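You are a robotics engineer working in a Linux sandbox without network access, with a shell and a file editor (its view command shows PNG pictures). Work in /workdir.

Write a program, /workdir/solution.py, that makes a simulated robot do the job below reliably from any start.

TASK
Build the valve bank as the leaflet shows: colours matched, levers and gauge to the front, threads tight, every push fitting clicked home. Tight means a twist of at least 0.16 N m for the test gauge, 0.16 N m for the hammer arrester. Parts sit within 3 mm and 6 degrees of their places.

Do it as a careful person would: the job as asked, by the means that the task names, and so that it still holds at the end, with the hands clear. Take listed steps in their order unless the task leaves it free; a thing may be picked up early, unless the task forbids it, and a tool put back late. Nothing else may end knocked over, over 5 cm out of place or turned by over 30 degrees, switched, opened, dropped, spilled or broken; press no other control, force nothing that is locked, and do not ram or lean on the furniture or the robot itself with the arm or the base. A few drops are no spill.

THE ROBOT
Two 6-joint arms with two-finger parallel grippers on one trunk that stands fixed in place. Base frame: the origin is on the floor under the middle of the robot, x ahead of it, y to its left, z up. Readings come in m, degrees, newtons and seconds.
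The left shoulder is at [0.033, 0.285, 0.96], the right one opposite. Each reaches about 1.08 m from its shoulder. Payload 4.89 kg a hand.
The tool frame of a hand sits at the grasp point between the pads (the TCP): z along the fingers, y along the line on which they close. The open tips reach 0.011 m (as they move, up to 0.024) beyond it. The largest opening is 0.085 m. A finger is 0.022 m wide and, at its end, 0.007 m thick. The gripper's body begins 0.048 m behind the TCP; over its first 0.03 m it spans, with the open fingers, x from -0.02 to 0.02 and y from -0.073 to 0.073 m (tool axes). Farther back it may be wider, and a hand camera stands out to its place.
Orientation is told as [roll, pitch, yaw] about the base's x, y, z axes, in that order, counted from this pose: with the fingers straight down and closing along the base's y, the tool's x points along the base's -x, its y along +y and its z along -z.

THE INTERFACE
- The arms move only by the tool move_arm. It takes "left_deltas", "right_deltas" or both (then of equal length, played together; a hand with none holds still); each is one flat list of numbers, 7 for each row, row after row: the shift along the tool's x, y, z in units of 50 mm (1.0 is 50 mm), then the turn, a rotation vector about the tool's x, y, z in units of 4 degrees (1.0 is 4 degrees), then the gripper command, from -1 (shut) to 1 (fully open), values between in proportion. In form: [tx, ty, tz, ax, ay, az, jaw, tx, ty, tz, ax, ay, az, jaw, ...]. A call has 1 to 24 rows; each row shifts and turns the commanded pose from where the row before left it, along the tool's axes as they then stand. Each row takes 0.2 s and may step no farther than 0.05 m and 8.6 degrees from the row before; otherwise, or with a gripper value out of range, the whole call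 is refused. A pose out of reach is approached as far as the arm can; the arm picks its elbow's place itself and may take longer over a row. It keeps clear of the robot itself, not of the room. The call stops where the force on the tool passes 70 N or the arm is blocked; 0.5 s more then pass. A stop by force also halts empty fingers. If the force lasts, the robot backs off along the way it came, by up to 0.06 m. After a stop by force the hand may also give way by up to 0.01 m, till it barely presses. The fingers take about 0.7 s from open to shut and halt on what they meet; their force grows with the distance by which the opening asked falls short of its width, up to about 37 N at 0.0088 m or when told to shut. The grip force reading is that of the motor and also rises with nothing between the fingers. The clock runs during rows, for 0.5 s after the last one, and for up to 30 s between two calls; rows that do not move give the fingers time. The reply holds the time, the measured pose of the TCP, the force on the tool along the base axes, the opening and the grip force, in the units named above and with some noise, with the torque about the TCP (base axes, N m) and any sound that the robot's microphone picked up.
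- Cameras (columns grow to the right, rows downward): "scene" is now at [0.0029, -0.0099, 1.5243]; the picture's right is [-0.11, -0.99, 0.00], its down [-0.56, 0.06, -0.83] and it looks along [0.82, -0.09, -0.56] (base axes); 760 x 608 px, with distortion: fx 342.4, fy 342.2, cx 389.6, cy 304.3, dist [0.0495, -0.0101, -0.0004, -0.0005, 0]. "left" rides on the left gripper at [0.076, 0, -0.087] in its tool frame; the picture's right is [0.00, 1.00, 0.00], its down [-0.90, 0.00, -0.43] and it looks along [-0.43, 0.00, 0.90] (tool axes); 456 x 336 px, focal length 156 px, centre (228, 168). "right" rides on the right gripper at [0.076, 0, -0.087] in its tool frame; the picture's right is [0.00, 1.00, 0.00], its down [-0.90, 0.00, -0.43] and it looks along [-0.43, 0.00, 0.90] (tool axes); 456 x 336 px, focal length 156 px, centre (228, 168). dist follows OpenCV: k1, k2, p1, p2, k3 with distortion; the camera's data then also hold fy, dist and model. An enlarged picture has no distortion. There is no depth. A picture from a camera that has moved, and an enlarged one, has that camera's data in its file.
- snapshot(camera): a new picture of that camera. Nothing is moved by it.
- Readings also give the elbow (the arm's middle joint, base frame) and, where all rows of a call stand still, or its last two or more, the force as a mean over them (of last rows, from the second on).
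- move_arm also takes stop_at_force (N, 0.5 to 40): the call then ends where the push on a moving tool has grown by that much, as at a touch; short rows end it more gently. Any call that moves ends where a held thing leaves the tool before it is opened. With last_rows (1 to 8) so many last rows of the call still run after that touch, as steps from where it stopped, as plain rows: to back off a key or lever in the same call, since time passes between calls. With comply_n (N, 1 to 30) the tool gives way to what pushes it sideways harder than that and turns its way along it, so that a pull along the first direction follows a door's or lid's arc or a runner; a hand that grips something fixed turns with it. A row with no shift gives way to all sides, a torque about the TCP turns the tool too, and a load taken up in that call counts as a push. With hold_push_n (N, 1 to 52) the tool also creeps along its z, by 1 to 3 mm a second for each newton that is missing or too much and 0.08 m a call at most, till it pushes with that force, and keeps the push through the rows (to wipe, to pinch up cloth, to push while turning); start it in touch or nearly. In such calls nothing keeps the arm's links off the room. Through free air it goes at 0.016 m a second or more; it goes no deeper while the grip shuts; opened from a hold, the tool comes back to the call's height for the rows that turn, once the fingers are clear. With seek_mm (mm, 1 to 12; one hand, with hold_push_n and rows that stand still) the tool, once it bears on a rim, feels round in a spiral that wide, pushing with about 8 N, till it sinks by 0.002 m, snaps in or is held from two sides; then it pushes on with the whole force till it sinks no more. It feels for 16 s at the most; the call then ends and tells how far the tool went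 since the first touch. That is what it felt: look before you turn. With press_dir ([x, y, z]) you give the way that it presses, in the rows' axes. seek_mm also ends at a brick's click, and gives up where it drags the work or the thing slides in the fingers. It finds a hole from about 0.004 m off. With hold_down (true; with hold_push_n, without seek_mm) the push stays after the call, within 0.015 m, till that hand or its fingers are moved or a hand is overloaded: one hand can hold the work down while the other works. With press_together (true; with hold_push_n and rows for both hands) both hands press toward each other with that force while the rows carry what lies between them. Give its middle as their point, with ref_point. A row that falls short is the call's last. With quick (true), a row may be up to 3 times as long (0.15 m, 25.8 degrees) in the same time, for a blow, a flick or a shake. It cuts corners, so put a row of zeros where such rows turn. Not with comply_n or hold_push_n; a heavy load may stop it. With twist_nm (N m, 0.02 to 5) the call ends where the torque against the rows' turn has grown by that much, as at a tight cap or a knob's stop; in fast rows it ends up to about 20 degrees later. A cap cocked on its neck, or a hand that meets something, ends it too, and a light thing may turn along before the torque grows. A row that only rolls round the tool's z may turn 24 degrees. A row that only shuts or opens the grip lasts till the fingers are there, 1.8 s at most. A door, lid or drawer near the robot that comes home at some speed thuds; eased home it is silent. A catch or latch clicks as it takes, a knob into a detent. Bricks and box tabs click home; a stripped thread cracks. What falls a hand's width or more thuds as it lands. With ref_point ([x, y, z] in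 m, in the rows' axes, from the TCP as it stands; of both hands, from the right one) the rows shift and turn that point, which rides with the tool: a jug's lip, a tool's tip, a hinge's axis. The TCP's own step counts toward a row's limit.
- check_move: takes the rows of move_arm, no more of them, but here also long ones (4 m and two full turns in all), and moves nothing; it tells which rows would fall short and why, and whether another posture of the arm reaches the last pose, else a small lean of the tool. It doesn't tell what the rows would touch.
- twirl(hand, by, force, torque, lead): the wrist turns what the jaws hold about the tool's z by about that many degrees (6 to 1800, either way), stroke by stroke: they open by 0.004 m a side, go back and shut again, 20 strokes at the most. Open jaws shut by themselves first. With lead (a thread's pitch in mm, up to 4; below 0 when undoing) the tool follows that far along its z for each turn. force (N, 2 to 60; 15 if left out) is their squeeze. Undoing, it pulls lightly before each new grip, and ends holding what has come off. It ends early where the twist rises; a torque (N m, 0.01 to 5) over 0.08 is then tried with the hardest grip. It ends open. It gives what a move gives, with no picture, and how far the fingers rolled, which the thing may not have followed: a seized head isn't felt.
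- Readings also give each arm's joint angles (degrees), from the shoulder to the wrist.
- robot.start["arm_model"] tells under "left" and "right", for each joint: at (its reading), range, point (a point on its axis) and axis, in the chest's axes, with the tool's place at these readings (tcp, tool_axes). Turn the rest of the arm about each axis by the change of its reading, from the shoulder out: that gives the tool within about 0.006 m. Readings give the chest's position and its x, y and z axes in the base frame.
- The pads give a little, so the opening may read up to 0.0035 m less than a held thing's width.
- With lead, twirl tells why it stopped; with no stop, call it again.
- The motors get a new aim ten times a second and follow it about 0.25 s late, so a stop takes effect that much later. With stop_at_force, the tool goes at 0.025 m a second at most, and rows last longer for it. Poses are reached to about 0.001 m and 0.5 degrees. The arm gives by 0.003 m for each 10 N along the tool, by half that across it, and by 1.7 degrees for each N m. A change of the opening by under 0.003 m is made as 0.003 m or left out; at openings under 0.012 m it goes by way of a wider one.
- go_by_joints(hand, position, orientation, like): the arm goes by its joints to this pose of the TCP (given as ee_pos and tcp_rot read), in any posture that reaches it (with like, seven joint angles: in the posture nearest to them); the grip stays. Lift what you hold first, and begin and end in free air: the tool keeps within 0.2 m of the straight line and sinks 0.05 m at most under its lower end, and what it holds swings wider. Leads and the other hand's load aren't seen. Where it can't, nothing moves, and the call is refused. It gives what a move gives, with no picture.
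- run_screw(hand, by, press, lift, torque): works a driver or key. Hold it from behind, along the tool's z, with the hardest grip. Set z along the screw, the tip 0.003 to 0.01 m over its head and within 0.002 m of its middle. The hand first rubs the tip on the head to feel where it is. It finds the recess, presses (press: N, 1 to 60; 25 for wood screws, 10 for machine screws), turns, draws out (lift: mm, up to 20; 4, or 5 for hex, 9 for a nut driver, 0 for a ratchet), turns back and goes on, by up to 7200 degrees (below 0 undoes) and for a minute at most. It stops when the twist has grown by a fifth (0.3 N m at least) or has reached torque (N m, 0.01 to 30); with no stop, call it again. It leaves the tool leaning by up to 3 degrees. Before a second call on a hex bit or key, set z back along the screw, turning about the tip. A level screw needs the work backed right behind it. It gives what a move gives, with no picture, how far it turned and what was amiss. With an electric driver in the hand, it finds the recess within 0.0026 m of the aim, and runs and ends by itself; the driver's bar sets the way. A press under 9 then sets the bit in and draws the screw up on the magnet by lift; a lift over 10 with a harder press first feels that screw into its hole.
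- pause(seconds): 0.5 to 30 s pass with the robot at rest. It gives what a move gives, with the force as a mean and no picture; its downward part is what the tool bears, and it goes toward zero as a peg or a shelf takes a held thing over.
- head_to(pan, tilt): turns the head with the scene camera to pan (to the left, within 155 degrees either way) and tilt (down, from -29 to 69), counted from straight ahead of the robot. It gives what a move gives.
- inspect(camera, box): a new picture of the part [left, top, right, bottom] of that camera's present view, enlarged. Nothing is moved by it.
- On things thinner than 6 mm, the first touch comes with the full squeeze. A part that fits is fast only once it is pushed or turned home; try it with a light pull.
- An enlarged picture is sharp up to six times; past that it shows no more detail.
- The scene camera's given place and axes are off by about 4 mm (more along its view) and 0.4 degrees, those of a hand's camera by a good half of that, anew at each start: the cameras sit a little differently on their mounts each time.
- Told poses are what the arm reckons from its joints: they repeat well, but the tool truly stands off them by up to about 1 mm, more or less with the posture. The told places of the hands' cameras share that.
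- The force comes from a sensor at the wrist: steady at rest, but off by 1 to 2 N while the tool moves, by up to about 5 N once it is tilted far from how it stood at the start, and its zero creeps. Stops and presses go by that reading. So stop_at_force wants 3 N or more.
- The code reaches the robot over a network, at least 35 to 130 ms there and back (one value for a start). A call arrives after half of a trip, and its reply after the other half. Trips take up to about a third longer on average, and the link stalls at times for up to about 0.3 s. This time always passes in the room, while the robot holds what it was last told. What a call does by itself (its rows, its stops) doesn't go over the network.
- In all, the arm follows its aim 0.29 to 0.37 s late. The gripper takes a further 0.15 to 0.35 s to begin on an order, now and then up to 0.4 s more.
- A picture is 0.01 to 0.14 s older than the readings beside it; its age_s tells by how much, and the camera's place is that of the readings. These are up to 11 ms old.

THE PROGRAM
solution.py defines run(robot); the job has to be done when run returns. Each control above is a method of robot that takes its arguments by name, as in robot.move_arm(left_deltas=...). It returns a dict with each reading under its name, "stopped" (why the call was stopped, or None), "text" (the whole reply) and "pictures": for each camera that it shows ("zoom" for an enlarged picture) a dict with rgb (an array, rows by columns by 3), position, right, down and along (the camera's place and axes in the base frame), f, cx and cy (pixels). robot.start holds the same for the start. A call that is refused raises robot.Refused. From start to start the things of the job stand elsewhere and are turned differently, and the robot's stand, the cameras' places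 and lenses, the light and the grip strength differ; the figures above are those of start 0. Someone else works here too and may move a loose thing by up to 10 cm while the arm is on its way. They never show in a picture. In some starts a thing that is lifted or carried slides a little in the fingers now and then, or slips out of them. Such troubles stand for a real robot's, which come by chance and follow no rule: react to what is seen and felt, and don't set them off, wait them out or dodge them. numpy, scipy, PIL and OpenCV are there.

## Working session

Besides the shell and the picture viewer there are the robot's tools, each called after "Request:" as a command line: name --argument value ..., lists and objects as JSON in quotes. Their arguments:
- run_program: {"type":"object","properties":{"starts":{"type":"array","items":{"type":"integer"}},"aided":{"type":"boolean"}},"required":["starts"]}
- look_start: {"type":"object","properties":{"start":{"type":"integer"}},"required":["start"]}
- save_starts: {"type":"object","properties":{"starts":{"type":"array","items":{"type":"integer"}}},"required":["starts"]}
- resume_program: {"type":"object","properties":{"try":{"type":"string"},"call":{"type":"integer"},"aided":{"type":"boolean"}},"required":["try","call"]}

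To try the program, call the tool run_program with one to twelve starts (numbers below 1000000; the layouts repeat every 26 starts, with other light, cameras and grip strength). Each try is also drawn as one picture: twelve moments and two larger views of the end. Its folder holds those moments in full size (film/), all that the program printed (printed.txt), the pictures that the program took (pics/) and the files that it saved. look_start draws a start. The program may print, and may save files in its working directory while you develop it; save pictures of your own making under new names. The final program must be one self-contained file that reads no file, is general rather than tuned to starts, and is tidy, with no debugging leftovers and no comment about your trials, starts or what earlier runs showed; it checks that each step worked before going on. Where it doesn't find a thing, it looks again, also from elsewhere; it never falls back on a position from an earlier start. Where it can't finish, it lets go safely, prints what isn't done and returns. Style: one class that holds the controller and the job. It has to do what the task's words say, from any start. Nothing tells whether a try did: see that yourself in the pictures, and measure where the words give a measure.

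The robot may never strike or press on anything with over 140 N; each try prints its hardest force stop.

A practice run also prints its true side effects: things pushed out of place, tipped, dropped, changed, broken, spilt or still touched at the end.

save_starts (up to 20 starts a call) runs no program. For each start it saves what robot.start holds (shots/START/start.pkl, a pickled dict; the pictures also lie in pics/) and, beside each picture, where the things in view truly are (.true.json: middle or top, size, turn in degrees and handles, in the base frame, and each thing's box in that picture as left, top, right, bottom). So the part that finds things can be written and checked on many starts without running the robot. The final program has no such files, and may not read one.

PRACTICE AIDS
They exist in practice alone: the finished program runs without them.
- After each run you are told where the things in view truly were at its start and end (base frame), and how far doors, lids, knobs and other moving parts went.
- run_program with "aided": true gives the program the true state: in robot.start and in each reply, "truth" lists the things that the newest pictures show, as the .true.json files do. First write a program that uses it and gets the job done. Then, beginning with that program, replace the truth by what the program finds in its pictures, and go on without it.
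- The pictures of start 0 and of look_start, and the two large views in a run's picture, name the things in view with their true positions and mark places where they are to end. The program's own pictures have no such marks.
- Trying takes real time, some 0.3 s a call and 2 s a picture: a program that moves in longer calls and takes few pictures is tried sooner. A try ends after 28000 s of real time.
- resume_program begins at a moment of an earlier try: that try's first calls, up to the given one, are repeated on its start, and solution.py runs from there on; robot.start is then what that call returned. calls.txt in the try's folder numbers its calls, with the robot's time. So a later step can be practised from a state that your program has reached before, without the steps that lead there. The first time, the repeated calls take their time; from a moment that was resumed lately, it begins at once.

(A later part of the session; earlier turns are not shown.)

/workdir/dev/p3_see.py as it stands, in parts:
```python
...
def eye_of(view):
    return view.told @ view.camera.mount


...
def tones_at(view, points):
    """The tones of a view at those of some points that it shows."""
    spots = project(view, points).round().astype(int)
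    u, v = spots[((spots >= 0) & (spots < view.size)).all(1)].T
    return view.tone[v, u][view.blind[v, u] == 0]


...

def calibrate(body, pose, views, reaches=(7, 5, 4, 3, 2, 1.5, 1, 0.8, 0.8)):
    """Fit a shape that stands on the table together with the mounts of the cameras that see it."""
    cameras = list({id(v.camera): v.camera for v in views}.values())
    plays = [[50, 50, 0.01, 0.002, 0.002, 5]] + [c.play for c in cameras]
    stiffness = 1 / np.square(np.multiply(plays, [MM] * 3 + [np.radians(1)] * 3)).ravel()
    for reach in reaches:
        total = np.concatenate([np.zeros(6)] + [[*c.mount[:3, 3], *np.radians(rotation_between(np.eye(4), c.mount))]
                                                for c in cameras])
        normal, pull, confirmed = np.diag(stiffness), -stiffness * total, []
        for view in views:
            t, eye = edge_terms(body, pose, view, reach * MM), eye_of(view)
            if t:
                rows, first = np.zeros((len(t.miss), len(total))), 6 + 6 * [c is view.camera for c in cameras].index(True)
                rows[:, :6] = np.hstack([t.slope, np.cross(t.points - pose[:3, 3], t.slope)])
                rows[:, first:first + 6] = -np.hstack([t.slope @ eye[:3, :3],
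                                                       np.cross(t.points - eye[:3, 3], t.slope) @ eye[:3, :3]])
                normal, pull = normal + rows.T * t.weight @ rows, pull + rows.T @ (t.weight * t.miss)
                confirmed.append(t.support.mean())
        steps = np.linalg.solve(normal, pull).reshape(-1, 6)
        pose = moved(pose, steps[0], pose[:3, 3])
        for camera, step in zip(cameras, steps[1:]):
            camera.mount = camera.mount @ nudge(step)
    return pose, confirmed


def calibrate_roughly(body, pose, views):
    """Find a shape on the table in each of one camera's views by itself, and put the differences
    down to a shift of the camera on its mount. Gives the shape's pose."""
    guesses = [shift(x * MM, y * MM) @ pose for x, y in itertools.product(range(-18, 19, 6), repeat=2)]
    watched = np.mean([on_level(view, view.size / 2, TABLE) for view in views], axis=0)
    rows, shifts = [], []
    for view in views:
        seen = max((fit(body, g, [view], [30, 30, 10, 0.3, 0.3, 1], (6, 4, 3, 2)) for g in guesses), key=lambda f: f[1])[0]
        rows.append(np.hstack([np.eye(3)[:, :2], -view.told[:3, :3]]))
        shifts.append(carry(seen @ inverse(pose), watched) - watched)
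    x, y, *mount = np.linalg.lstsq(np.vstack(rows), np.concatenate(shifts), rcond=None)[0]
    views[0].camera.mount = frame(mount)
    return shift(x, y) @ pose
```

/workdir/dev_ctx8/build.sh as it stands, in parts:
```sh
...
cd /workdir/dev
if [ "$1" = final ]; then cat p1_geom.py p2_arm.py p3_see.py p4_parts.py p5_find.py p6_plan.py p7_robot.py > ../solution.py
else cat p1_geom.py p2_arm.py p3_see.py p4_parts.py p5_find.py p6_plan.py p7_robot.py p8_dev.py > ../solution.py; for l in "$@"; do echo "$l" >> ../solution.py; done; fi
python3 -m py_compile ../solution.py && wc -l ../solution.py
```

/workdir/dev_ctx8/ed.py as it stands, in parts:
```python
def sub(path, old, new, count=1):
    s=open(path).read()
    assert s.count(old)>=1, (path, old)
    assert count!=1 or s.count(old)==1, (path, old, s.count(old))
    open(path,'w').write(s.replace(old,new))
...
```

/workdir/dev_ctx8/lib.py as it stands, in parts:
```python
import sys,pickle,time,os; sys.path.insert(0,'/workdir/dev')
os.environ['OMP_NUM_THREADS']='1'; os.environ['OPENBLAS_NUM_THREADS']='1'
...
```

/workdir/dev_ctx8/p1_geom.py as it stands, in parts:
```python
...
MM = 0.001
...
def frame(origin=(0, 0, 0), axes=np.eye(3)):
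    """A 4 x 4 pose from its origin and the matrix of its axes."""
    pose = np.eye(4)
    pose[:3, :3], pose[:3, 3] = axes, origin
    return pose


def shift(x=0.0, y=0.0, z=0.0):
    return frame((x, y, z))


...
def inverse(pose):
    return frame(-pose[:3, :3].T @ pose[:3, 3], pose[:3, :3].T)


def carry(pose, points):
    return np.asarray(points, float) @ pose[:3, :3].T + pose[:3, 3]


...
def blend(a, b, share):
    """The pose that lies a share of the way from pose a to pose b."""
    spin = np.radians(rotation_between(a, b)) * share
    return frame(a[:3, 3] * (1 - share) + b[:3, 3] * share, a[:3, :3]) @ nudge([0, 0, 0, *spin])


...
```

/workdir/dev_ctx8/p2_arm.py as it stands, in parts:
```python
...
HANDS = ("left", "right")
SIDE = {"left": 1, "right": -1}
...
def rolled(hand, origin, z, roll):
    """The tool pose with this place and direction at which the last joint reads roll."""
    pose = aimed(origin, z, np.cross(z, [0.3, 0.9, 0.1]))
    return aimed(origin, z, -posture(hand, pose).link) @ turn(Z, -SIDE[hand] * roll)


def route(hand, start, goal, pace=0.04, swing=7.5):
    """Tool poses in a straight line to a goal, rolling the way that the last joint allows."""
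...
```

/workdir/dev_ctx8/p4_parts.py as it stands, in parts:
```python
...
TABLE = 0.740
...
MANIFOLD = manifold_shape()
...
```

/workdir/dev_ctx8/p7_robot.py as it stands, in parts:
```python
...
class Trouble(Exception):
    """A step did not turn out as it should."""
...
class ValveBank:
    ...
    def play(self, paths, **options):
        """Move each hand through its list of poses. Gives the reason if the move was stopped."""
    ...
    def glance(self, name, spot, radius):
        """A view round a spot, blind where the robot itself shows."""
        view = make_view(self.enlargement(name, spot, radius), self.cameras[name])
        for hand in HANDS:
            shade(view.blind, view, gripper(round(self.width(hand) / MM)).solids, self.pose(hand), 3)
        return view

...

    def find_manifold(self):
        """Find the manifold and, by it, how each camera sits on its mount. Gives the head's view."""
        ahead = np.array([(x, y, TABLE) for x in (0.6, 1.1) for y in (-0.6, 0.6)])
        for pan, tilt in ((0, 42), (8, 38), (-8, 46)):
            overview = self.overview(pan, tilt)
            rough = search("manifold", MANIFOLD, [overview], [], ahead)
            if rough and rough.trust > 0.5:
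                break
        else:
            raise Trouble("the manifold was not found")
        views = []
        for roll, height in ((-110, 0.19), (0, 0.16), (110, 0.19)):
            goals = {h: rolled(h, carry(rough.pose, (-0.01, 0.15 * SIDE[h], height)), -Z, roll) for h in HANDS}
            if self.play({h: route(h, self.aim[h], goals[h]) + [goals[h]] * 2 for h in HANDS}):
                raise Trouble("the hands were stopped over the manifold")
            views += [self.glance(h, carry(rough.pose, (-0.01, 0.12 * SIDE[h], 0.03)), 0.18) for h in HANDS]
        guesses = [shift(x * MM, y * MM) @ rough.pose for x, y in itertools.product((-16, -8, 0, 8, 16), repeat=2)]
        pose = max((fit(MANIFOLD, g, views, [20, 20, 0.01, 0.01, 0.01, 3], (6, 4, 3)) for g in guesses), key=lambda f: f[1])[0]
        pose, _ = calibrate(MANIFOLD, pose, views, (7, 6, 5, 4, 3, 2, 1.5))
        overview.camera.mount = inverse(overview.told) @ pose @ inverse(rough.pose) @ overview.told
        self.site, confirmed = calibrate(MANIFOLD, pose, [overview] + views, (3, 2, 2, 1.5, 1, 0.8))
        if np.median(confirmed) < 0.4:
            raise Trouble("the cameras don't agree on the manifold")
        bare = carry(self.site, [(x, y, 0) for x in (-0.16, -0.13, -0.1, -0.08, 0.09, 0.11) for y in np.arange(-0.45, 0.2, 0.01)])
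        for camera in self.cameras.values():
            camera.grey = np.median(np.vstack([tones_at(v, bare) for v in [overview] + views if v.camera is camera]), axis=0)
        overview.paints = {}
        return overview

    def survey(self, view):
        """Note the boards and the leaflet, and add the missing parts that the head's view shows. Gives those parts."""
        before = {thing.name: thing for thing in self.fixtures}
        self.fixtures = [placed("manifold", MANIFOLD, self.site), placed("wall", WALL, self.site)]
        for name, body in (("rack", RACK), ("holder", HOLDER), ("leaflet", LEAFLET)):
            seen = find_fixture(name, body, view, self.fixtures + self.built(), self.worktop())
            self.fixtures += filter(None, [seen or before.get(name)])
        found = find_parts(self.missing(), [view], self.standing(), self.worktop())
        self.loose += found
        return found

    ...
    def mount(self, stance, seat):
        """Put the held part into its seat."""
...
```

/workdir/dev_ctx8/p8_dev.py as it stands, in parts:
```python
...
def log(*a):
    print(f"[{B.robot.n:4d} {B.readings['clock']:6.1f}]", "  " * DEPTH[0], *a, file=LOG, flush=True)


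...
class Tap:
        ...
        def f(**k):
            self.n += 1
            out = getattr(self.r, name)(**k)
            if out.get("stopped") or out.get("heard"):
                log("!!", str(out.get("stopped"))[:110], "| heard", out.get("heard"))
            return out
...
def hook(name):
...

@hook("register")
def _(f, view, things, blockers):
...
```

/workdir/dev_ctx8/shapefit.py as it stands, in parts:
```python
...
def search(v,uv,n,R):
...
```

```bash
cd /workdir/dev; cat ed.py; cat > /tmp/e.py <<'E'
import sys; sys.path.insert(0,'/workdir/dev')
from ed import *
sub('p3_see.py','''    guesses = [shift(x * MM, y * MM) @ pose for x, y in itertools.product(range(-18, 19, 6), repeat=2)]
    watched =''','''    camera = views[0].camera
    camera.mount = np.eye(4)
    guesses = [shift(x * MM, y * MM) @ pose for x, y in itertools.product(range(-18, 19, 6), repeat=2)]
    watched =''')
sub('p3_see.py','views[0].camera.mount = frame(mount)','camera.mount = frame(mount)')
sub('p3_see.py','def calibrate(body, pose, views, reaches=(7, 5, 4, 3, 2, 1.5, 1, 0.8, 0.8)):','def calibrate(body, pose, views, reaches):')
s=open('p7_robot.py').read()
a=s.index('    def find_manifold(self):'); b=s.index('    def survey(self, view):')
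s=s[:a]+'''    def find_manifold(self):
        """Find the manifold and, by it, how each camera sits on its mount. Gives the head's view."""
        ahead = np.array([(x, y, TABLE) for x in (0.6, 1.1) for y in (-0.6, 0.6)])
        for pan, tilt, height in ((0, 42, 0.16), (8, 38, 0.18), (-8, 46, 0.2)):
            overview = self.overview(pan, tilt)
            rough = search("manifold", MANIFOLD, [overview], [], ahead)
            if rough and rough.trust > 0.5 and self.calibrate_cameras(overview, rough.pose, height):
                return overview
        raise Trouble("the manifold was not found")

    def calibrate_cameras(self, overview, rough, height):
        """Measure the manifold and the cameras' mounts from a height over it. Tells whether all views agree."""
        views = []
        for roll, higher in ((-110, 0.03), (0, 0), (110, 0.03)):
            goals = {h: rolled(h, carry(rough, (-0.01, 0.15 * SIDE[h], height + higher)), -Z, roll) for h in HANDS}
            if self.play({h: route(h, self.aim[h], goals[h]) + [goals[h]] * 2 for h in HANDS}):
                raise Trouble("the hands were stopped over the manifold")
            views += [self.glance(h, carry(rough, (-0.01, 0.12 * SIDE[h], 0.03)), 0.18) for h in HANDS]
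        pose = blend(*(calibrate_roughly(MANIFOLD, rough, views[first::2]) for first in (0, 1)), 0.5)
        pose, _ = calibrate(MANIFOLD, pose, views, (6, 5, 4, 3, 2, 1.5))
        overview.camera.mount = inverse(overview.told) @ pose @ inverse(rough) @ eye_of(overview)
        views.append(overview)
        self.site, confirmed = calibrate(MANIFOLD, pose, views, (3, 2, 2, 1.5, 1, 0.8))
        bare = carry(self.site, [(x, y, 0) for x in (-0.16, -0.13, -0.1, -0.08, 0.09, 0.11) for y in np.arange(-0.45, 0.2, 0.01)])
        for camera in self.cameras.values():
            camera.grey = np.median(np.vstack([tones_at(v, bare) for v in views if v.camera is camera]), axis=0)
        overview.paints = {}
        return min(confirmed[:-1]) > 0.45

'''+s[b:]
open('p7_robot.py','w').write(s)
sub('p8_dev.py','''@hook("register")''','''@hook("calibrate")
def _(f, body, pose, views, reaches):
    out = f(body, pose, views, reaches)
    log("calibrate", out[0][:3, 3] * 1000, np.array(out[1]))
    return out


@hook("register")''')
E
python3 /tmp/e.py; cat p1_geom.py p2_arm.py p4_parts.py
```

```text
def sub(path, old, new, count=1):
    s=open(path).read()
    assert s.count(old)>=1, (path, old)
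    assert count!=1 or s.count(old)==1, (path, old, s.count(old))
    open(path,'w').write(s.replace(old,new))
def span(path, start, end, new):
    s=open(path).read(); assert s.count(start)==1,(start,s.count(start)); a=s.index(start); b=s.index(end,a)
    open(path,'w').write(s[:a]+new+s[b:])
import contextlib
import functools
import heapq
import itertools
from collections import Counter
from types import SimpleNamespace as Record

import cv2
import numpy as np
from scipy.spatial.transform import Rotation

MM = 0.001
X, Y, Z = np.eye(3)


# ---------------------------------------------------------------- frames

def unit(v):
    v = np.asarray(v, float)
    return v / np.maximum(np.linalg.norm(v, axis=-1, keepdims=True), 1e-12)


def dot(a, b):
    return (a * b).sum(-1)


def frame(origin=(0, 0, 0), axes=np.eye(3)):
    """A 4 x 4 pose from its origin and the matrix of its axes."""
    pose = np.eye(4)
    pose[:3, :3], pose[:3, 3] = axes, origin
    return pose


def shift(x=0.0, y=0.0, z=0.0):
    return frame((x, y, z))


def turn(axis, degrees):
    return frame(axes=Rotation.from_rotvec(unit(axis) * np.radians(degrees)).as_matrix())


def nudge(step):
    """The pose of a shift (m) and a rotation vector (radians)."""
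    return frame(step[:3], cv2.Rodrigues(np.array(step[3:6], float))[0])


def inverse(pose):
    return frame(-pose[:3, :3].T @ pose[:3, 3], pose[:3, :3].T)


def carry(pose, points):
    return np.asarray(points, float) @ pose[:3, :3].T + pose[:3, 3]


def aimed(origin, z, x):
    """The pose whose z axis is given and whose x axis is as near as can be to x."""
    z = unit(z)
    y = unit(np.cross(z, x))
    return frame(origin, np.column_stack([np.cross(y, z), y, z]))


def heading(degrees):
    return np.array([np.cos(np.radians(degrees)), np.sin(np.radians(degrees)), 0.0])


def angle(a, b):
    return np.degrees(np.arccos(np.clip(unit(a) @ unit(b), -1, 1)))


def rotation_between(a, b):
    """Rotation vector, in a's axes and in degrees, that turns pose a to pose b."""
    return Rotation.from_matrix(a[:3, :3].T @ b[:3, :3]).as_rotvec(degrees=True)


def blend(a, b, share):
    """The pose that lies a share of the way from pose a to pose b."""
    spin = np.radians(rotation_between(a, b)) * share
    return frame(a[:3, 3] * (1 - share) + b[:3, 3] * share, a[:3, :3]) @ nudge([0, 0, 0, *spin])


def differ(a, b, distance, degrees):
    """Whether two poses are farther apart than a distance or an angle."""
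    return np.linalg.norm(a[:3, 3] - b[:3, 3]) > distance or np.linalg.norm(rotation_between(a, b)) > degrees


# ---------------------------------------------------------------- shapes made of convex solids

def solid(paint, z0, z1, r0, r1=None, sides=24, at=np.eye(4), rims=(True, True), stretch=(1, 1)):
    """A prism or frustum about z, given in mm, with its face planes and its edges."""
    turns = (np.arange(sides) + 0.5) * 2 * np.pi / sides
    ring = np.column_stack([np.cos(turns) * stretch[0], np.sin(turns) * stretch[1]])
    low = carry(at, np.column_stack([ring * r0, np.full(sides, z0)]) * MM)
    high = carry(at, np.column_stack([ring * (r0 if r1 is None else r1), np.full(sides, z1)]) * MM)
    low_next, high_next = np.roll(low, -1, 0), np.roll(high, -1, 0)
    flanks = unit(np.cross(low_next - low, high - low))
    up = np.tile(at[:3, 2], (sides, 1))
    normals = np.vstack([flanks, -up[:1], up[:1]])
    corners = np.vstack([low, high])
    return Record(paint=paint, corners=corners, normals=normals, middle=corners.mean(0),
                  radius=np.linalg.norm(corners - corners.mean(0), axis=1).max(),
                  offsets=(normals * np.vstack([low, low[:1], high[:1]])).sum(1),
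                  a=np.vstack([low, low, high]), b=np.vstack([high, low_next, high_next]),
                  face1=np.vstack([flanks] * 3), face2=np.vstack([np.roll(flanks, 1, 0), -up, up]),
                  sharp=np.repeat([sides <= 6, *rims], sides),
                  usable=np.repeat([True, *rims], sides))


def block(paint, xs, ys, zs, at=np.eye(4)):
    half = (xs[1] - xs[0]) / 2, (ys[1] - ys[0]) / 2
    return solid(paint, *zs, np.sqrt(2), sides=4, stretch=half,
                 at=at @ shift(np.mean(xs) * MM, np.mean(ys) * MM))


def lathe(paint, profile, at=np.eye(4), sides=24, crease=30):
    """The solids of a turned part whose profile is a list of (height, radius).
    Where the profile bends by less than crease, a rim shows only against the background."""
    pieces = list(zip(profile, profile[1:]))
    bends = np.abs(np.diff([90] + [np.degrees(np.arctan2(r1 - r0, z1 - z0)) for (z0, r0), (z1, r1) in pieces] + [-90]))
    solids = [solid(paint, z0, z1, r0, r1, sides, at, rims=(i == 0, True)) for i, ((z0, r0), (z1, r1)) in enumerate(pieces)]
    for lower, upper in zip(solids, solids[1:]):
        lower.face2[-sides:] = upper.normals[:sides]
    for i, piece in enumerate(solids):
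        piece.sharp[sides:] = np.repeat(bends[i:i + 2] > crease, sides)
    return solids


def mouth(z, radius, up=True, at=np.eye(4)):
    """The opening of a bore, as a thin disc on an end face."""
    z0, z1 = (z - 0.1, z + 0.02) if up else (z - 0.02, z + 0.1)
    return solid("bore", z0, z1, radius, at=at, rims=(not up, up))


def shape(*solids):
    merged = {key: np.concatenate([getattr(s, key) for s in solids])
              for key in ("corners", "a", "b", "face1", "face2", "sharp", "usable")}
    lengths = np.linalg.norm(merged["b"] - merged["a"], axis=1)
    beads = [np.linspace(a, b, 2 + int(n / (7 * MM))) for a, b, n in zip(merged["a"], merged["b"], lengths)]
    beads = np.vstack(beads + [s.middle for s in solids])
    beads = beads[np.unique(np.round(beads / (3 * MM)), axis=0, return_index=True)[1]]
    low, high = merged["corners"].min(0), merged["corners"].max(0)
    return Record(solids=solids, beads=beads, middle=(low + high) / 2, half=(high - low) / 2, **merged,
                  normals=np.vstack([s.normals for s in solids]), offsets=np.concatenate([s.offsets for s in solids]),
                  first_planes=np.cumsum([0] + [len(s.offsets) for s in solids[:-1]]))


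def placed(name, body, pose):
    return Record(name=name, body=body, pose=pose)


def middle_of(thing):
    return carry(thing.pose, thing.body.middle)


def hides(body, points, eye):
    """Which points a shape hides from an eye, all in the shape's frame."""
    hidden = np.zeros(len(points), bool)
    ways = unit(eye - points)
    for s in body.solids:
        near = np.flatnonzero(np.linalg.norm(np.cross(ways, s.middle - eye), axis=1) < s.radius)
        if len(near):
            room = s.offsets - 0.15 * MM - points[near] @ s.normals.T
            rate = (eye - points[near]) @ s.normals.T
            cut = room / np.where(np.abs(rate) < 1e-12, 1e-12, rate)
            hidden[near] |= np.where(rate < 0, cut, 0).max(1) < np.where(rate >= 0, cut, 1).min(1)
    return hidden


def outline(body, eye, spacing):
    """Points on the edges that show from an eye, and the edge of each."""
    front1 = (body.face1 * (eye - body.a)).sum(1) > 0
    front2 = (body.face2 * (eye - body.a)).sum(1) > 0
    edges = np.flatnonzero(body.usable & ((front1 != front2) | (body.sharp & front1)))
    counts = np.maximum(1, np.round(np.linalg.norm(body.b - body.a, axis=1)[edges] / spacing)).astype(int)
    edge = np.repeat(edges, counts)
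    along = (np.arange(len(edge)) - np.repeat(np.cumsum(counts) - counts, counts) + 0.5) / np.repeat(counts, counts)
    points = body.a[edge] + (body.b - body.a)[edge] * along[:, None]
    seen = ~hides(body, points, eye)
    return points[seen], edge[seen]


def clearance(body, points):
    """For each point its distance from the shape (a lower bound; negative inside)."""
    planes = np.maximum.reduceat(points @ body.normals.T - body.offsets, body.first_planes, axis=1).min(1)
    return np.maximum(planes, (np.abs(points - body.middle) - body.half).max(1))


def gap(first, first_pose, second, second_pose, enough=0.03):
    """About how far two placed shapes are apart, up to a distance that is enough."""
    least = enough
    relative = inverse(first_pose) @ second_pose
    apart = np.abs(carry(relative, second.middle) - first.middle) - first.half - np.abs(relative[:3, :3]) @ second.half
    if apart.max() > enough:
        return enough
    for body, points in ((first, carry(relative, second.beads)), (second, carry(inverse(relative), first.beads))):
        points = points[(np.abs(points - body.middle) < body.half + least).all(1)]
        if len(points):
            least = min(least, clearance(body, points).min())
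    return least


# ---------------------------------------------------------------- the arms

HANDS = ("left", "right")
SIDE = {"left": 1, "right": -1}
DOWN = np.diag([-1.0, 1.0, -1.0])
UPPER_ARM, FOREARM, SIDESTEP, WRIST_LINK, HAND_LENGTH = 0.425, 0.392, 0.134, 0.100, 0.242
FULL_OPENING = 0.085


def other(hand):
    return "right" if hand == "left" else "left"


def shoulder(hand):
    return np.array([0.06, 0.42 * SIDE[hand], 0.96])


def posture(hand, pose):
    """The elbow-up posture for a tool pose, or for each of many. Its slack is how far (degrees) it is from any limit."""
    side, x, z = SIDE[hand], pose[..., :3, 0], pose[..., :3, 2]
    knuckle = pose[..., :3, 3] - HAND_LENGTH * z
    dx, dy, _ = (knuckle - shoulder(hand)).T
    pan = (np.arctan2(dy, dx) + side * np.arcsin(np.minimum(1, SIDESTEP / np.hypot(dx, dy))))[..., None]
    ahead, across = np.cos(pan) * X + np.sin(pan) * Y, np.cos(pan) * Y - np.sin(pan) * X
    link = unit(dot(z, ahead)[..., None] * Z - z[..., 2:] * ahead)
    wrist = knuckle - WRIST_LINK * link + side * SIDESTEP * across
    out, up = dot(wrist - shoulder(hand), ahead), wrist[..., 2] - shoulder(hand)[2]
    bend = np.arccos(np.clip((out ** 2 + up ** 2 - UPPER_ARM ** 2 - FOREARM ** 2) / (2 * UPPER_ARM * FOREARM), -1, 1))
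    lean = np.arctan2(out, up) - np.arctan2(FOREARM * np.sin(bend), UPPER_ARM + FOREARM * np.cos(bend))
    elbow = shoulder(hand) + UPPER_ARM * (np.sin(lean)[..., None] * ahead + np.cos(lean)[..., None] * Z)
    roll = np.degrees(np.arctan2(-side * dot(link, pose[..., :3, 1]), -dot(link, x)))
    fold, bend = np.degrees(lean + bend + np.arctan2(link[..., 2], dot(link, ahead))), np.degrees(bend)
    slack = np.min([bend - 7, 150 - bend, 172 - abs(roll), fold + 20, 205 - fold,
                    70 - abs(np.degrees(np.arcsin(np.clip(dot(z, across), -1, 1))))], axis=0)
    return Record(slack=slack, roll=roll, link=link, elbow=elbow, wrist=wrist, knuckle=knuckle,
                  hub=knuckle - WRIST_LINK * link)


def rolled(hand, origin, z, roll):
    """The tool pose with this place and direction at which the last joint reads roll."""
    pose = aimed(origin, z, np.cross(z, [0.3, 0.9, 0.1]))
    return aimed(origin, z, -posture(hand, pose).link) @ turn(Z, -SIDE[hand] * roll)


def route(hand, start, goal, pace=0.04, swing=7.5):
    """Tool poses in a straight line to a goal, rolling the way that the last joint allows."""
    rolls = posture(hand, start).roll, posture(hand, goal).roll
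    count = max(1, np.linalg.norm(goal[:3, 3] - start[:3, 3]) / pace)
    while True:
        shares = np.linspace(0, 1, int(np.ceil(count)) + 1)
        poses = [rolled(hand, start[:3, 3] * (1 - s) + goal[:3, 3] * s, start[:3, 2] * (1 - s) + goal[:3, 2] * s,
                        rolls[0] * (1 - s) + rolls[1] * s) for s in shares]
        widest = max(np.linalg.norm(rotation_between(a, b)) for a, b in zip(poses, poses[1:]))
        if widest <= swing:
            return poses[1:]
        count = max(count + 1, count * widest / swing)


def line(start, goal, pace=0.04, swing=7.5):
    """Tool poses in a straight line to a goal that is turned only a little."""
    way, spin = np.linalg.norm(goal[:3, 3] - start[:3, 3]), np.linalg.norm(rotation_between(start, goal))
    count = int(np.ceil(max(1, way / pace, spin / swing)))
    return [blend(start, goal, share) for share in np.linspace(0, 1, count + 1)[1:]]


def tip_reach(opening):
    """How far the fingertips reach beyond the TCP at an opening."""
    return np.sqrt(0.0575 ** 2 - (opening / 2 - 0.0057) ** 2) - 0.033


@functools.lru_cache(maxsize=None)
def gripper(opening_mm):
    """The shape of a hand, in its tool frame."""
    half, tip = opening_mm / 2, tip_reach(opening_mm * MM) / MM

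    def link(start, end, width, at):
        span = np.subtract(end, start)
        at = at @ aimed((0, start[0] * MM, start[1] * MM), (0, *span), X)
        return block("black", (-width, width), (-6, 6), (-5, np.hypot(*span) + 5), at)

    solids = [block("black", (-20, 20), (-24, 24), (-70, -49)), block("black", (-22, 22), (-42, 42), (-96, -64)),
              solid("black", -200, -94, 39, sides=12), block("black", (-52, -26), (-17, 17), (-124, -84)),
              block("camera", (62, 100), (-17, 17), (-118, -80)), block("camera", (30, 64), (-6, 6), (-126, -104))]
    for at in (np.eye(4), turn(Z, 180)):
        joint, knuckle = (half + 7.5, tip - 44.5), (half + 25.5, tip - 51)
        crank = (55 + opening_mm / 12, -63.5 - opening_mm * 0.28)
        solids += [block("pad", (-11, 11), (half, half + 7), (tip - 37.5, tip), at),
                   block("black", (-8, 8), (half + 7, half + 12.5), (tip - 42, tip - 5), at),
                   link((13.2, -77.5), joint, 19, at), link(joint, knuckle, 14, at), link(crank, knuckle, 14, at)]
    return shape(*solids)


def arm_spheres(hand, pose):
    """Middles and radii of spheres that cover the forearm and the wrist."""
    arm = posture(hand, pose)
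    chain = [arm.elbow, arm.wrist, arm.hub, arm.knuckle, pose[:3, 3] - 0.16 * pose[:3, 2]]
    middles = [a + (b - a) * s for a, b, n in zip(chain, chain[1:], (6, 2, 2, 2)) for s in np.arange(n) / n]
    return np.array(middles + chain[-1:]), np.array([0.06] * 10 + [0.05, 0.045, 0.04])


def grasp_at(height, azimuth, tilt, depth=0.012):
    """A tool pose in a part's frame. The pads close across the part's axis at this height, the
    hand coming from above (tilt 0) or from the side (tilt 90) and pointing along the azimuth."""
    return shift(z=height) @ turn(Z, azimuth) @ turn(Y, -tilt) @ frame(axes=DOWN) @ shift(z=-depth)


# ---------------------------------------------------------------- the things of the job
# A part's frame lies at its lower end as it is built in: z up along its axis, x to the back.

TABLE = 0.740
COLOURS = ("red", "blue", "green", "yellow")
STUBS = dict(zip(COLOURS, (90, 30, -30, -90)))
PORTS = {"gauge": 162, "arrester": -162}


def kind_of(name):
    return name.split()[-1]


def has_front(name):
    return kind_of(name) in ("valve", "gauge")


def unspun(name, pose, reference):
    """A part's pose. A round part, whose turn about its axis can't be seen, keeps that of the reference."""
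    return pose if has_front(name) else aimed(pose[:3, 3], pose[:3, 2], reference[:3, 0])


def end_for_end(body):
    return shift(z=2 * body.middle[2]) @ turn(Y, 180)


def manifold_shape():
    along = shift(z=28 * MM) @ turn(X, -90)
    solids = [block("steel", (-54.6, 34.6), (-209.8, 209.8), (0, 3.6)),
              solid("copper", -181, 181, 13.4, at=along, rims=(False, False))]
    for colour, y in STUBS.items():
        at = shift(y=y * MM)
        solids += [solid("copper", 38, 50, 10.2, at=at, rims=(False, False)), mouth(72, 5.7, at=at),
                   solid("copper", 50, 72, 7.45, at=at, rims=(False, True)),
                   block(colour, (-49.7, -28.3), (-25.7, 25.7), (3.6, 3.8), at)]
    for y in PORTS.values():
        side, at = np.sign(y), shift(y=y * MM)
        solids += [solid("brass", 36, 58, 11.05, at=at, rims=(False, True)), mouth(58, 7.45, at=at),
                   block("black", (-19.4, 19.4), (-7.4, 7.4), (3.6, 28.8), shift(y=side * 125 * MM)),
                   solid("brass", *sorted((side * 180.8, side * 199.6)), 15.3, sides=6, at=along @ turn(Z, 30))]
    return shape(*solids)


def valve_shape(colour):
    return shape(*lathe("grey", [(0, 12.6), (16.4, 12.6), (22.2, 13.6), (34, 13.6), (39.8, 12.6), (56.2, 12.6)]),
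                 mouth(56.2, 9.4), mouth(0, 9.4, False),
                 solid("grey", 12, 17.8, 6, at=shift(z=28 * MM) @ turn(Y, -90), rims=(False, False)),
                 block(colour, (-23.4, -17.8), (-4.9, 4.9), (14.9, 49.2)))


def gauge_shape():
    at = shift(z=45.5 * MM) @ turn(Y, 90)
    return shape(solid("brass", 0, 11.9, 6.05), solid("brass", 11.9, 21.8, 9.8, sides=6, at=turn(Z, 30)),
                 *lathe("black", [(-11, 23.3), (-9.6, 24.95), (9.6, 24.95), (11, 23.3)], at, 40, crease=60),
                 solid("dial", -11.1, -10.8, 22.6, sides=40, at=at, rims=(True, False)))


def arrester_shape():
    return shape(solid("brass", 0, 12.1, 6.05), solid("brass", 12.1, 21.4, 9.5, sides=12),
                 *lathe("copper", [(21.4, 7.7), (27.3, 13.35), (84.3, 13.35), (90.8, 10.8), (93.3, 3.6)]))


MANIFOLD = manifold_shape()
RACK = shape(block("wood", (-145, 145), (-90, 90), (0, 14)),
             *(solid("wood", 14, 28, 7, at=shift(x * MM, -50 * MM), rims=(False, True)) for x in (-105, -35, 35, 105)))
HOLDER = shape(block("wood", (-30, 30), (-85, 85), (0, 12)),
               *(solid("wood", 12, 24, 12, at=shift(y=y * MM), rims=(False, True)) for y in (-45, 45)))
LEAFLET = shape(block("paper", (0, 2), (-212, 212), (0, 302), turn(Y, 30)), block("foot", (2, 190), (-212, 212), (0, 1)))
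WALL = shape(block("wall", (-1000, 700), (-900, -770), (0, 900)))
BODIES = {"gauge": gauge_shape(), "arrester": arrester_shape(),
          "cover": shape(solid("black", 0, 13.6, 12.55), mouth(13.6, 9.5), mouth(0, 9.5, False)),
          "stop": shape(*lathe("white", [(0, 12.6), (22.9, 12.6), (27, 9)], crease=45), mouth(0, 8.5, False)),
          **{f"{colour} valve": valve_shape(colour) for colour in COLOURS},
          **{f"{colour} tube": shape(solid(colour, 0, 74.6, 8), mouth(74.6, 5.8), mouth(0, 5.8, False))
             for colour in COLOURS}}


def body_of(kind):
    return BODIES.get(kind) or BODIES[f"red {kind}"]


def leaflet_steps(site):
    """The steps of the job for a manifold at this pose, each a list of seats. A seat's travel is the
    way from where its part begins to go on till it is home. All parts that are pushed on click, save the covers."""
    def seat(name, y, home, entry, joint="push"):
        return Record(name=name, body=BODIES[name], pose=site @ shift(0, y * MM, home * MM),
                      travel=(entry - home) * MM, joint=joint, clicks=joint == "push" and name != "cover",
                      state="empty", fast=False, misses=0, corrections=0, failed_grasps=[])

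    return [[seat(name, y, 47.8, 58, "screw")] for name, y in PORTS.items()] + [
        [seat(f"{colour} valve", y, 54, 72) for colour, y in STUBS.items()],
        [seat(f"{colour} tube", y, 92, 110) for colour, y in STUBS.items()],
        [seat("cover", y, 110, 166.6) for y in STUBS.values()],
        [seat("stop", y, 149.5, 166.6) for y in STUBS.values()]]
```

```bash
cd /workdir/dev; cat p5_find.py
```

```text
# ---------------------------------------------------------------- finding things by their paint

ANY = (-999, 999)
PAINTS = {  # brightness, saturation and hue against the table's grey, and what the paint counts for
    "red": (ANY, (0.55, 9), (-25, 20), 3), "blue": (ANY, (0.2, 9), (195, 255), 3),
    "green": (ANY, (0.3, 9), (62, 140), 3), "yellow": (ANY, (0.85, 9), (43, 62), 3),
    "copper": (ANY, (0.35, 1.1), (15, 34), 1), "brass": (ANY, (0.62, 1.35), (34, 53), 3),
    "wood": (ANY, (0.25, 0.68), (30, 47), 1), "black": ((-9, -0.2), (-9, 0.22), ANY, 1),
    "white": ((0.08, 9), (-9, 0.2), ANY, 1), "dial": ((0.08, 9), (-9, 0.22), ANY, 1.5),
    "table": ((-0.15, 0.12), (-9, 0.15), ANY, 0), "grey": ((-0.6, 9), (-9, 0.27), ANY, 0.7)}


def paint_map(view, paint):
    """For each pixel how well it suits a paint, from -1 to 1."""
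    if not view.paints:
        tone = view.tone - view.camera.grey
        reddish, yellowish = tone @ np.float32([1, -0.5, -0.5]), tone @ np.float32([0, 0.866, -0.866])
        view.colour = tone.max(2), np.hypot(reddish, yellowish), (np.degrees(np.arctan2(yellowish, reddish)) + 60) % 360 - 60
    if paint not in view.paints:
        fits = [np.minimum(value - low, high - value) / soft
                for value, (low, high), soft in zip(view.colour, PAINTS[paint], (0.3, 0.1, 3))]
        view.paints[paint] = np.clip(np.min(fits, axis=0), -0.7, 1) * (view.blind == 0)
    return view.paints[paint]


def globe(count):
    """Directions spread evenly over the sphere."""
    z = 1 - (2 * np.arange(count) + 1) / count
    turns = np.arange(count) * np.pi * (3 - np.sqrt(5))
    return np.column_stack([np.sqrt(1 - z * z) * np.cos(turns), np.sqrt(1 - z * z) * np.sin(turns), z])


VIEWPOINTS = globe(160)


def skin_of(body):
    """Spots on a shape's surface with their paints, and how much each counts as seen from each viewpoint."""
    if hasattr(body, "skin"):
        return body.skin
    chance, spots = np.random.default_rng(0), []
    for s in (s for s in body.solids if s.paint in PAINTS):
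        n = len(s.corners) // 2
        low, high, flanks = s.corners[:n], s.corners[n:], s.normals[:n]
        low_next, high_next = np.roll(low, -1, 0), np.roll(high, -1, 0)
        faces = np.concatenate([np.stack(np.broadcast_arrays(*corners), 1) for corners in (
            (low, low_next, high), (low_next, high_next, high),
            (low, low_next, low.mean(0)), (high, high_next, high.mean(0)))])
        areas = np.linalg.norm(np.cross(faces[:, 1] - faces[:, 0], faces[:, 2] - faces[:, 0]), axis=1) / 2
        count = int(areas.sum() * PAINTS[s.paint][3] / (np.linalg.norm(body.half) / 9) ** 2) + 12
        face = np.searchsorted(np.cumsum(areas), (np.arange(count) + 0.5) / count * areas.sum())
        normals = np.vstack([flanks, flanks, np.repeat(s.normals[n:], n, 0)])[face]
        points = (chance.dirichlet((1, 1, 1), count)[..., None] * faces[face]).sum(1)
        spots += [(p, normal, areas.sum() * PAINTS[s.paint][3] / count, s.paint) for p, normal in zip(points, normals)]
    points, normals, worth, paints = map(np.array, zip(*spots))
    counts = np.array([np.maximum(normals @ way, 0) * worth * ~hides(body, points + normals * 0.1 * MM, way)
                       for way in VIEWPOINTS])
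    used = counts.any(0)
    paints, layer = np.unique(paints[used], return_inverse=True)
    body.skin = Record(points=points[used], paints=paints, layer=layer, counts=counts[:, used] / counts.sum(1).mean())
    return body.skin


def unexplained(view, paints, known):
    """The maps of some paints. Bare ground speaks against a paint; another thing, which may hide it, hardly does."""
    taken, boards = np.zeros_like(view.blind), np.zeros_like(view.blind)
    for thing in known:
        for s in thing.body.solids:
            if s.paint != "steel":
                shade(boards if s.paint == "wood" else taken, view, [s], thing.pose)
    bare = np.where(boards, paint_map(view, "wood"), paint_map(view, "table")) > 0
    maps = np.array([paint_map(view, paint) for paint in paints], np.float32)
    maps = np.where(bare, np.minimum(maps, 0), np.maximum(maps, -0.25))
    maps[:, taken > 0] = -0.05
    maps[:, [0, -1]] = maps[:, :, [0, -1]] = 0
    return maps


def paint_scores(body, poses, views, maps, worth=1):
    """How well the views' colours suit a shape in each of many poses."""
    skin, scores = skin_of(body), 0
    for view, layers in zip(views, maps):
        local = inverse(eye_of(view)) @ poses
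        ways = -np.einsum("nij,ni->nj", local[:, :3, :3], local[:, :3, 3]) - body.middle
        points = (local[:, :3, :3] @ skin.points.T + local[:, :3, 3:]).astype(np.float32)
        scale = view.f / np.maximum(points[:, 2], 0.01)
        u, v = (np.clip(points[:, i] * scale + view.centre[i] + 0.5, 0, view.size[i] - 1).astype(int) for i in (0, 1))
        scores = scores + (layers[skin.layer, v, u] * worth * skin.counts[(ways @ VIEWPOINTS.T).argmax(1)]).sum(1)
    return scores / len(views)


def resting_poses(name):
    """The ways in which a thing can rest on level ground, the usual one first, each with its headings."""
    kind, round_about = kind_of(name), range(0, 360, 15)
    upright, upside_down = np.eye(4), turn(Y, 180)
    if kind == "manifold":
        return [(upright, range(-32, 33, 4))]
    if kind == "valve":
        return [(pose, round_about) for pose in (upright, upside_down, *(turn(Y, 90) @ turn(Z, r) for r in (111, -111)))]
    if kind == "gauge":
        return [(turn(Y, tilt) @ turn(Z, roll), round_about) for tilt, roll in ((90, 180), (90, 0), (66, 90), (66, -90), (0, 0))]
    standing, lying = [(upright, [0])] + [(upside_down, [0])] * (kind == "stop"), [(turn(Y, 90), round_about)]
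    return lying + standing if kind == "arrester" else standing + lying


def ground(points, known):
    """The height of what lies under some points: the table, or a board or plate on it."""
    heights = np.full(len(points), TABLE)
    for thing in known:
        board = thing.body.solids[0]
        if board.paint in ("wood", "steel"):
            low, high = board.corners.min(0), board.corners.max(0)
            local = carry(inverse(thing.pose), points)[:, :2]
            heights[((local > low[:2]) & (local < high[:2])).all(1)] = TABLE + high[2]
    return heights


def grounded(body, poses, known, leeway):
    """Poses shifted up or down to rest on the ground, or to within a leeway of that."""
    lowest = (poses[:, 2, :3] @ body.corners.T).min(1) + poses[:, 2, 3]
    under = ground(poses[:, :3, :3] @ body.middle + poses[:, :3, 3], known)
    poses[:, 2, 3] += np.clip(lowest, np.maximum(under - leeway, TABLE), under + leeway) - lowest
    return poses


def unsunk(thing, known):
    """A thing's pose, raised out of the table or board that it seems to reach into a little."""
    points = carry(thing.pose, thing.body.beads)
    under = np.min([ground(points + 4 * MM * heading(a), known) for a in range(0, 360, 90)], axis=0)
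    return shift(z=np.clip((under - points[:, 2]).max(), 0, 8 * MM)) @ thing.pose


def level_mask(view, corners):
    """The pixels that show a convex patch of the table."""
    mask = np.zeros_like(view.blind)
    shade(mask, view, [Record(corners=corners)], np.eye(4), 0)
    return mask


def paint_patches(name, body, view, layers, allowed):
    """The pixels at the largest patches of each paint of a thing, each with the middle of that paint on the thing."""
    skin = skin_of(body)
    scale = view.f / np.linalg.norm(on_level(view, view.size / 2, TABLE) - eye_of(view)[:3, 3])
    for i, paint in enumerate(skin.paints):
        if paint == "grey":
            layer = np.minimum(layers[i], paint_map(view, "white"))
        elif name == "manifold" and paint not in COLOURS:
            continue
        else:
            layer = layers[i]
        points = skin.points[skin.layer == i]
        blur = 0.4 * np.linalg.norm(points.std(0)) * scale
        shrink = max(1, int(blur / 3))
        patch = cv2.resize(np.maximum(layer, 0) ** 2 * allowed, None, fx=1 / shrink, fy=1 / shrink, interpolation=cv2.INTER_AREA)
        patch = cv2.GaussianBlur(patch, (0, 0), blur / shrink) - 0.7 * cv2.GaussianBlur(patch, (0, 0), 3 * blur / shrink)
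        for _ in range(4):
            _, strength, _, peak = cv2.minMaxLoc(patch)
            if strength < 0.015:
                break
            cv2.circle(patch, peak, int(3 * blur / shrink), 0, -1)
            yield (np.array(peak) + 0.5) * shrink, points.mean(0)


def laid_at(body, rest, headings, pixel, mark, view, known):
    """Resting poses, one for each heading, that put a mark on the shape at a pixel."""
    mark = carry(rest, mark)
    lift = mark[2] - carry(rest, body.corners)[:, 2].min()
    spot = on_level(view, pixel, ground(on_level(view, pixel, [TABLE + 0.01 + lift]), known)[0] + lift)
    return grounded(body, np.array([frame(spot) @ turn(Z, h) @ frame(-mark) @ rest for h in headings]), known, 0)


def improved(body, poses, rate, known, free):
    """Random search round each pose for a better paint score; free poses may tilt and leave the ground."""
    chance, tries = np.random.default_rng(0), 40
    spread = np.array([7 * MM, 7 * MM, 5 * MM * free, 0.22 * free, 0.22 * free, 0.2]) * min(1, 0.05 / body.half.max()) ** np.repeat([-0.5, 0.7], 3)
    for share in (1, 1, 0.8, 0.6, 0.5, 0.4, 0.3, 0.2, 0.15):
        steps = chance.normal(size=(len(poses), tries, 6)) * spread * share
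        steps[:, 0] = 0
        steps, trials = steps.reshape(-1, 6), np.repeat(poses, tries, 0)
        middles = trials[:, :3, :3] @ body.middle + trials[:, :3, 3]
        trials[:, :3, :3] = Rotation.from_rotvec(steps[:, 3:]).as_matrix() @ trials[:, :3, :3]
        trials[:, :3, 3] = middles + steps[:, :3] - trials[:, :3, :3] @ body.middle
        scores = rate(grounded(body, trials, known, 0.02 * free)).reshape(-1, tries)
        poses = trials[np.arange(len(poses)) * tries + scores.argmax(1)]
    return poses[np.argsort(-scores.max(1))]


def alike(body, first, second, within=4 * MM):
    """Whether two poses put a shape's paints in about the same places."""
    skin = skin_of(body)
    marks = [skin.points[skin.layer == i].mean(0) for i in range(len(skin.paints))] + [body.half * Z * 2, np.zeros(3)]
    return np.linalg.norm(carry(first, marks) - carry(second, marks), axis=1).max() < within


def likeliest_turns(body, pose, rate):
    """A part as it is and end for end, each at the turn about its axis that has the best paint score."""
    turns = np.array([turn(Z, degrees) for degrees in range(0, 360, 4)])
    return [(start @ turns)[rate(start @ turns).argmax()] for start in (pose, pose @ end_for_end(body))]


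def painted(body, views):
    """The function that gives the paint scores of many poses of a shape in some views."""
    maps = [unexplained(view, skin_of(body).paints, []) for view in views]
    return functools.partial(paint_scores, body, views=views, maps=maps)


def refit(name, pose, views, play, blockers=()):
    """Fit a part that is about where it is thought to be, though its front may face another way."""
    body, reaches = BODIES[name], (2, 1.3, 1, 0.8, 0.7)
    if not has_front(name):
        return fit(body, pose, views, play, reaches, blockers)
    rate = painted(body, views)
    fits = [fit(body, start, views, play, reaches, blockers) for start in [pose] + likeliest_turns(body, pose, rate)]
    merits = [confirmed + 0.5 * rate(fitted[None])[0] for fitted, confirmed in fits]
    return fits[np.argmax(np.add(merits, (0.03, 0, -0.06)))]


def seated_pose(seat, views, blockers):
    """How the part on a seat truly sits, be it proud or leaning, or None if the views don't show it there."""
    play, pivot = [1, 1, 2, 2, 2, 8], carry(seat.pose, (2 * seat.body.middle[2] - 0.07) * Z)
    guesses = [shift(z=rise) @ seat.pose for rise in np.arange(0, min(seat.travel + MM, 0.02), 2.5 * MM)]
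    guesses += [moved(seat.pose, [0, 0, 0, *np.radians(lean) * heading(way)], pivot) for lean in (2.5, 5) for way in range(0, 360, 45)]
    fits = [fit(seat.body, guess, views, play, blockers=blockers) for guess in guesses]
    best = np.argmax([confirmed + 0.03 * (i == 0) for i, (_, confirmed) in enumerate(fits)])
    pose, confirmed = refit(seat.name, fits[best][0], views, play, blockers)
    return unspun(seat.name, pose, seat.pose) if confirmed + 0.5 * painted(seat.body, views)(pose[None])[0] > 0.55 else None


def is_proud(seat, pose):
    return pose[2, 3] - seat.pose[2, 3] > 1.8 * MM


def is_askew(seat, pose):
    """Whether the top of a part stands to one side of its place, or its front is turned away."""
    top = 2 * seat.body.middle[2] * Z
    return np.hypot(*(carry(pose, top) - carry(seat.pose, top))[:2]) > 1.5 * MM or abs(rotation_between(seat.pose, pose)[2]) > 3.5


def search(name, body, views, known, area, hints=()):
    """The pose of a thing over a patch of the table that the views bear out best, with a measure of trust."""
    skin = skin_of(body)
    maps = [unexplained(view, skin.paints, known) for view in views]
    rate = functools.partial(paint_scores, body, views=views, maps=maps)
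    patches = list(paint_patches(name, body, views[-1], maps[-1], level_mask(views[-1], area)))
    free, candidates = len(views) > 1, list(hints)
    for rest, headings in resting_poses(name) if patches else ():
        guesses = [laid_at(body, rest, headings, *patch, views[-1], known) for patch in patches]
        guesses = np.vstack([poses[np.argsort(-rate(poses))[:3]] for poses in guesses])
        poses = improved(body, guesses[np.argsort(-rate(guesses))[:6]], rate, known, free)
        candidates += [pose for i, pose in enumerate(poses) if not any(alike(body, pose, p) for p in poses[:i])][:4]
    usual = resting_poses(name)[0][0][2, :3]
    border = cv2.convexHull(np.float32(area[:, :2]))

    def judged(pose, reaches=(3, 2, 1.3, 0.8)):
        near = [t for t in known if gap(t.body, t.pose, body, pose, 0.08) < 0.08]
        play = [5, 5, 5, 10, 10, 10] if free else [5, 5, 0.1, 0.1, 0.1, 8]
        pose, confirmed = fit(body, pose, views, play, reaches, near)
        overlap = -min([gap(t.body, t.pose, body, pose, 0) for t in near if t.name not in ("rack", "holder")], default=0)
        trust = confirmed + 0.5 * min(rate(pose[None])[0], 1) - 60 * max(0, overlap - 2 * MM)
        if angle(pose[2, :3], usual) < 25:
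            trust *= 1.04 if free else 1.2
        if kind_of(name) == "valve":
            trust -= np.clip(0.4 - 5 * rate(pose[None], worth=skin.paints[skin.layer] != "grey")[0], 0, 0.5)
        if cv2.pointPolygonTest(border, tuple(carry(pose, body.middle)[:2]), True) < -0.012:
            trust = 0
        return Record(name=name, body=body, pose=pose, trust=trust, confirmed=confirmed)

    results = [judged(pose) for pose in candidates] + [judged(pose, (9, 7, 5, 3, 2, 1.3, 0.8)) for pose in candidates]
    best = max(results, key=lambda result: result.trust, default=None)
    if best and name in BODIES:
        others = [best.pose, *likeliest_turns(body, best.pose, rate)]
        best = max([best] + [judged(pose) for pose in others], key=lambda result: result.trust)
    return best


def find_parts(names, views, known, area, hints=(), least=0.5):
    """Parts over a patch of the table, the surest first, so that each bit of a view speaks for one part only."""
    names, found, best = list(names), [], {}
    while names:
        for name in sorted(set(names) - set(best)):
            best[name] = search(name, BODIES[name], views, known + found, area, [t.pose for t in hints if t.name == name])
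        part = max(filter(None, best.values()), key=lambda t: t.trust, default=None)
        if part is None or part.trust < least:
            break
        part.pose = unsunk(part, known)
        found.append(part)
        names.remove(part.name)
        best = {name: t for name, t in best.items()
                if name != part.name and not (t and np.linalg.norm(middle_of(t) - middle_of(part)) < 0.1)}
    return found


def find_fixture(name, body, view, known, area):
    """A board as the rectangle that covers most wood, or the leaflet as the long bright edge at its foot."""
    cell, reach = 2 * MM, np.array([350, 260])
    allowed = level_mask(view, area)
    if name == "leaflet":
        worth, height, size = np.clip((view.tone - view.camera.grey).min(2), 0, 0.6), TABLE, (212, 5)
    else:
        worth = np.float32(unexplained(view, ["wood"], known)[0] > 0)
        height, size = TABLE + body.solids[0].middle[2], (body.half[1::-1] * 2 / cell).astype(int)
    corners = np.float32([[0, 0], [1, 0], [0, 1], [1, 1]] * reach * 2)
    most, pose = 0, None
    for yaw in range(-50, 51, 2):
        def spots(cells):
            return carry(shift(*area.mean(0)[:2], height) @ turn(Z, yaw), (cells - reach) @ [Y, X] * cell)
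        warp = cv2.getPerspectiveTransform(np.float32(project(view, spots(corners))), corners)
        level, within = (cv2.warpPerspective(m, warp, tuple(2 * reach)) for m in (worth, allowed))
        score = cv2.blur(level, tuple(size))
        if name == "leaflet":
            score = np.roll(score, -3, 0) - np.roll(score, 3, 0)
        _, strength, _, peak = cv2.minMaxLoc(score * within)
        if strength > most:
            most, pose = strength, shift(*spots(np.array(peak))[:2], TABLE) @ turn(Z, yaw)
    if most < 0.2:
        return None
    fits = [fit(body, shift(x * MM, y * MM) @ pose, [view], [6, 6, 0.1, 0.1, 0.1, 2], (5, 4, 3, 2, 1.5))
            for x, y in itertools.product((-5, 0, 5), repeat=2)]
    pose, confirmed = max(fits, key=lambda f: f[1])
    return Record(name=name, body=body, pose=pose, trust=most, confirmed=confirmed)
```

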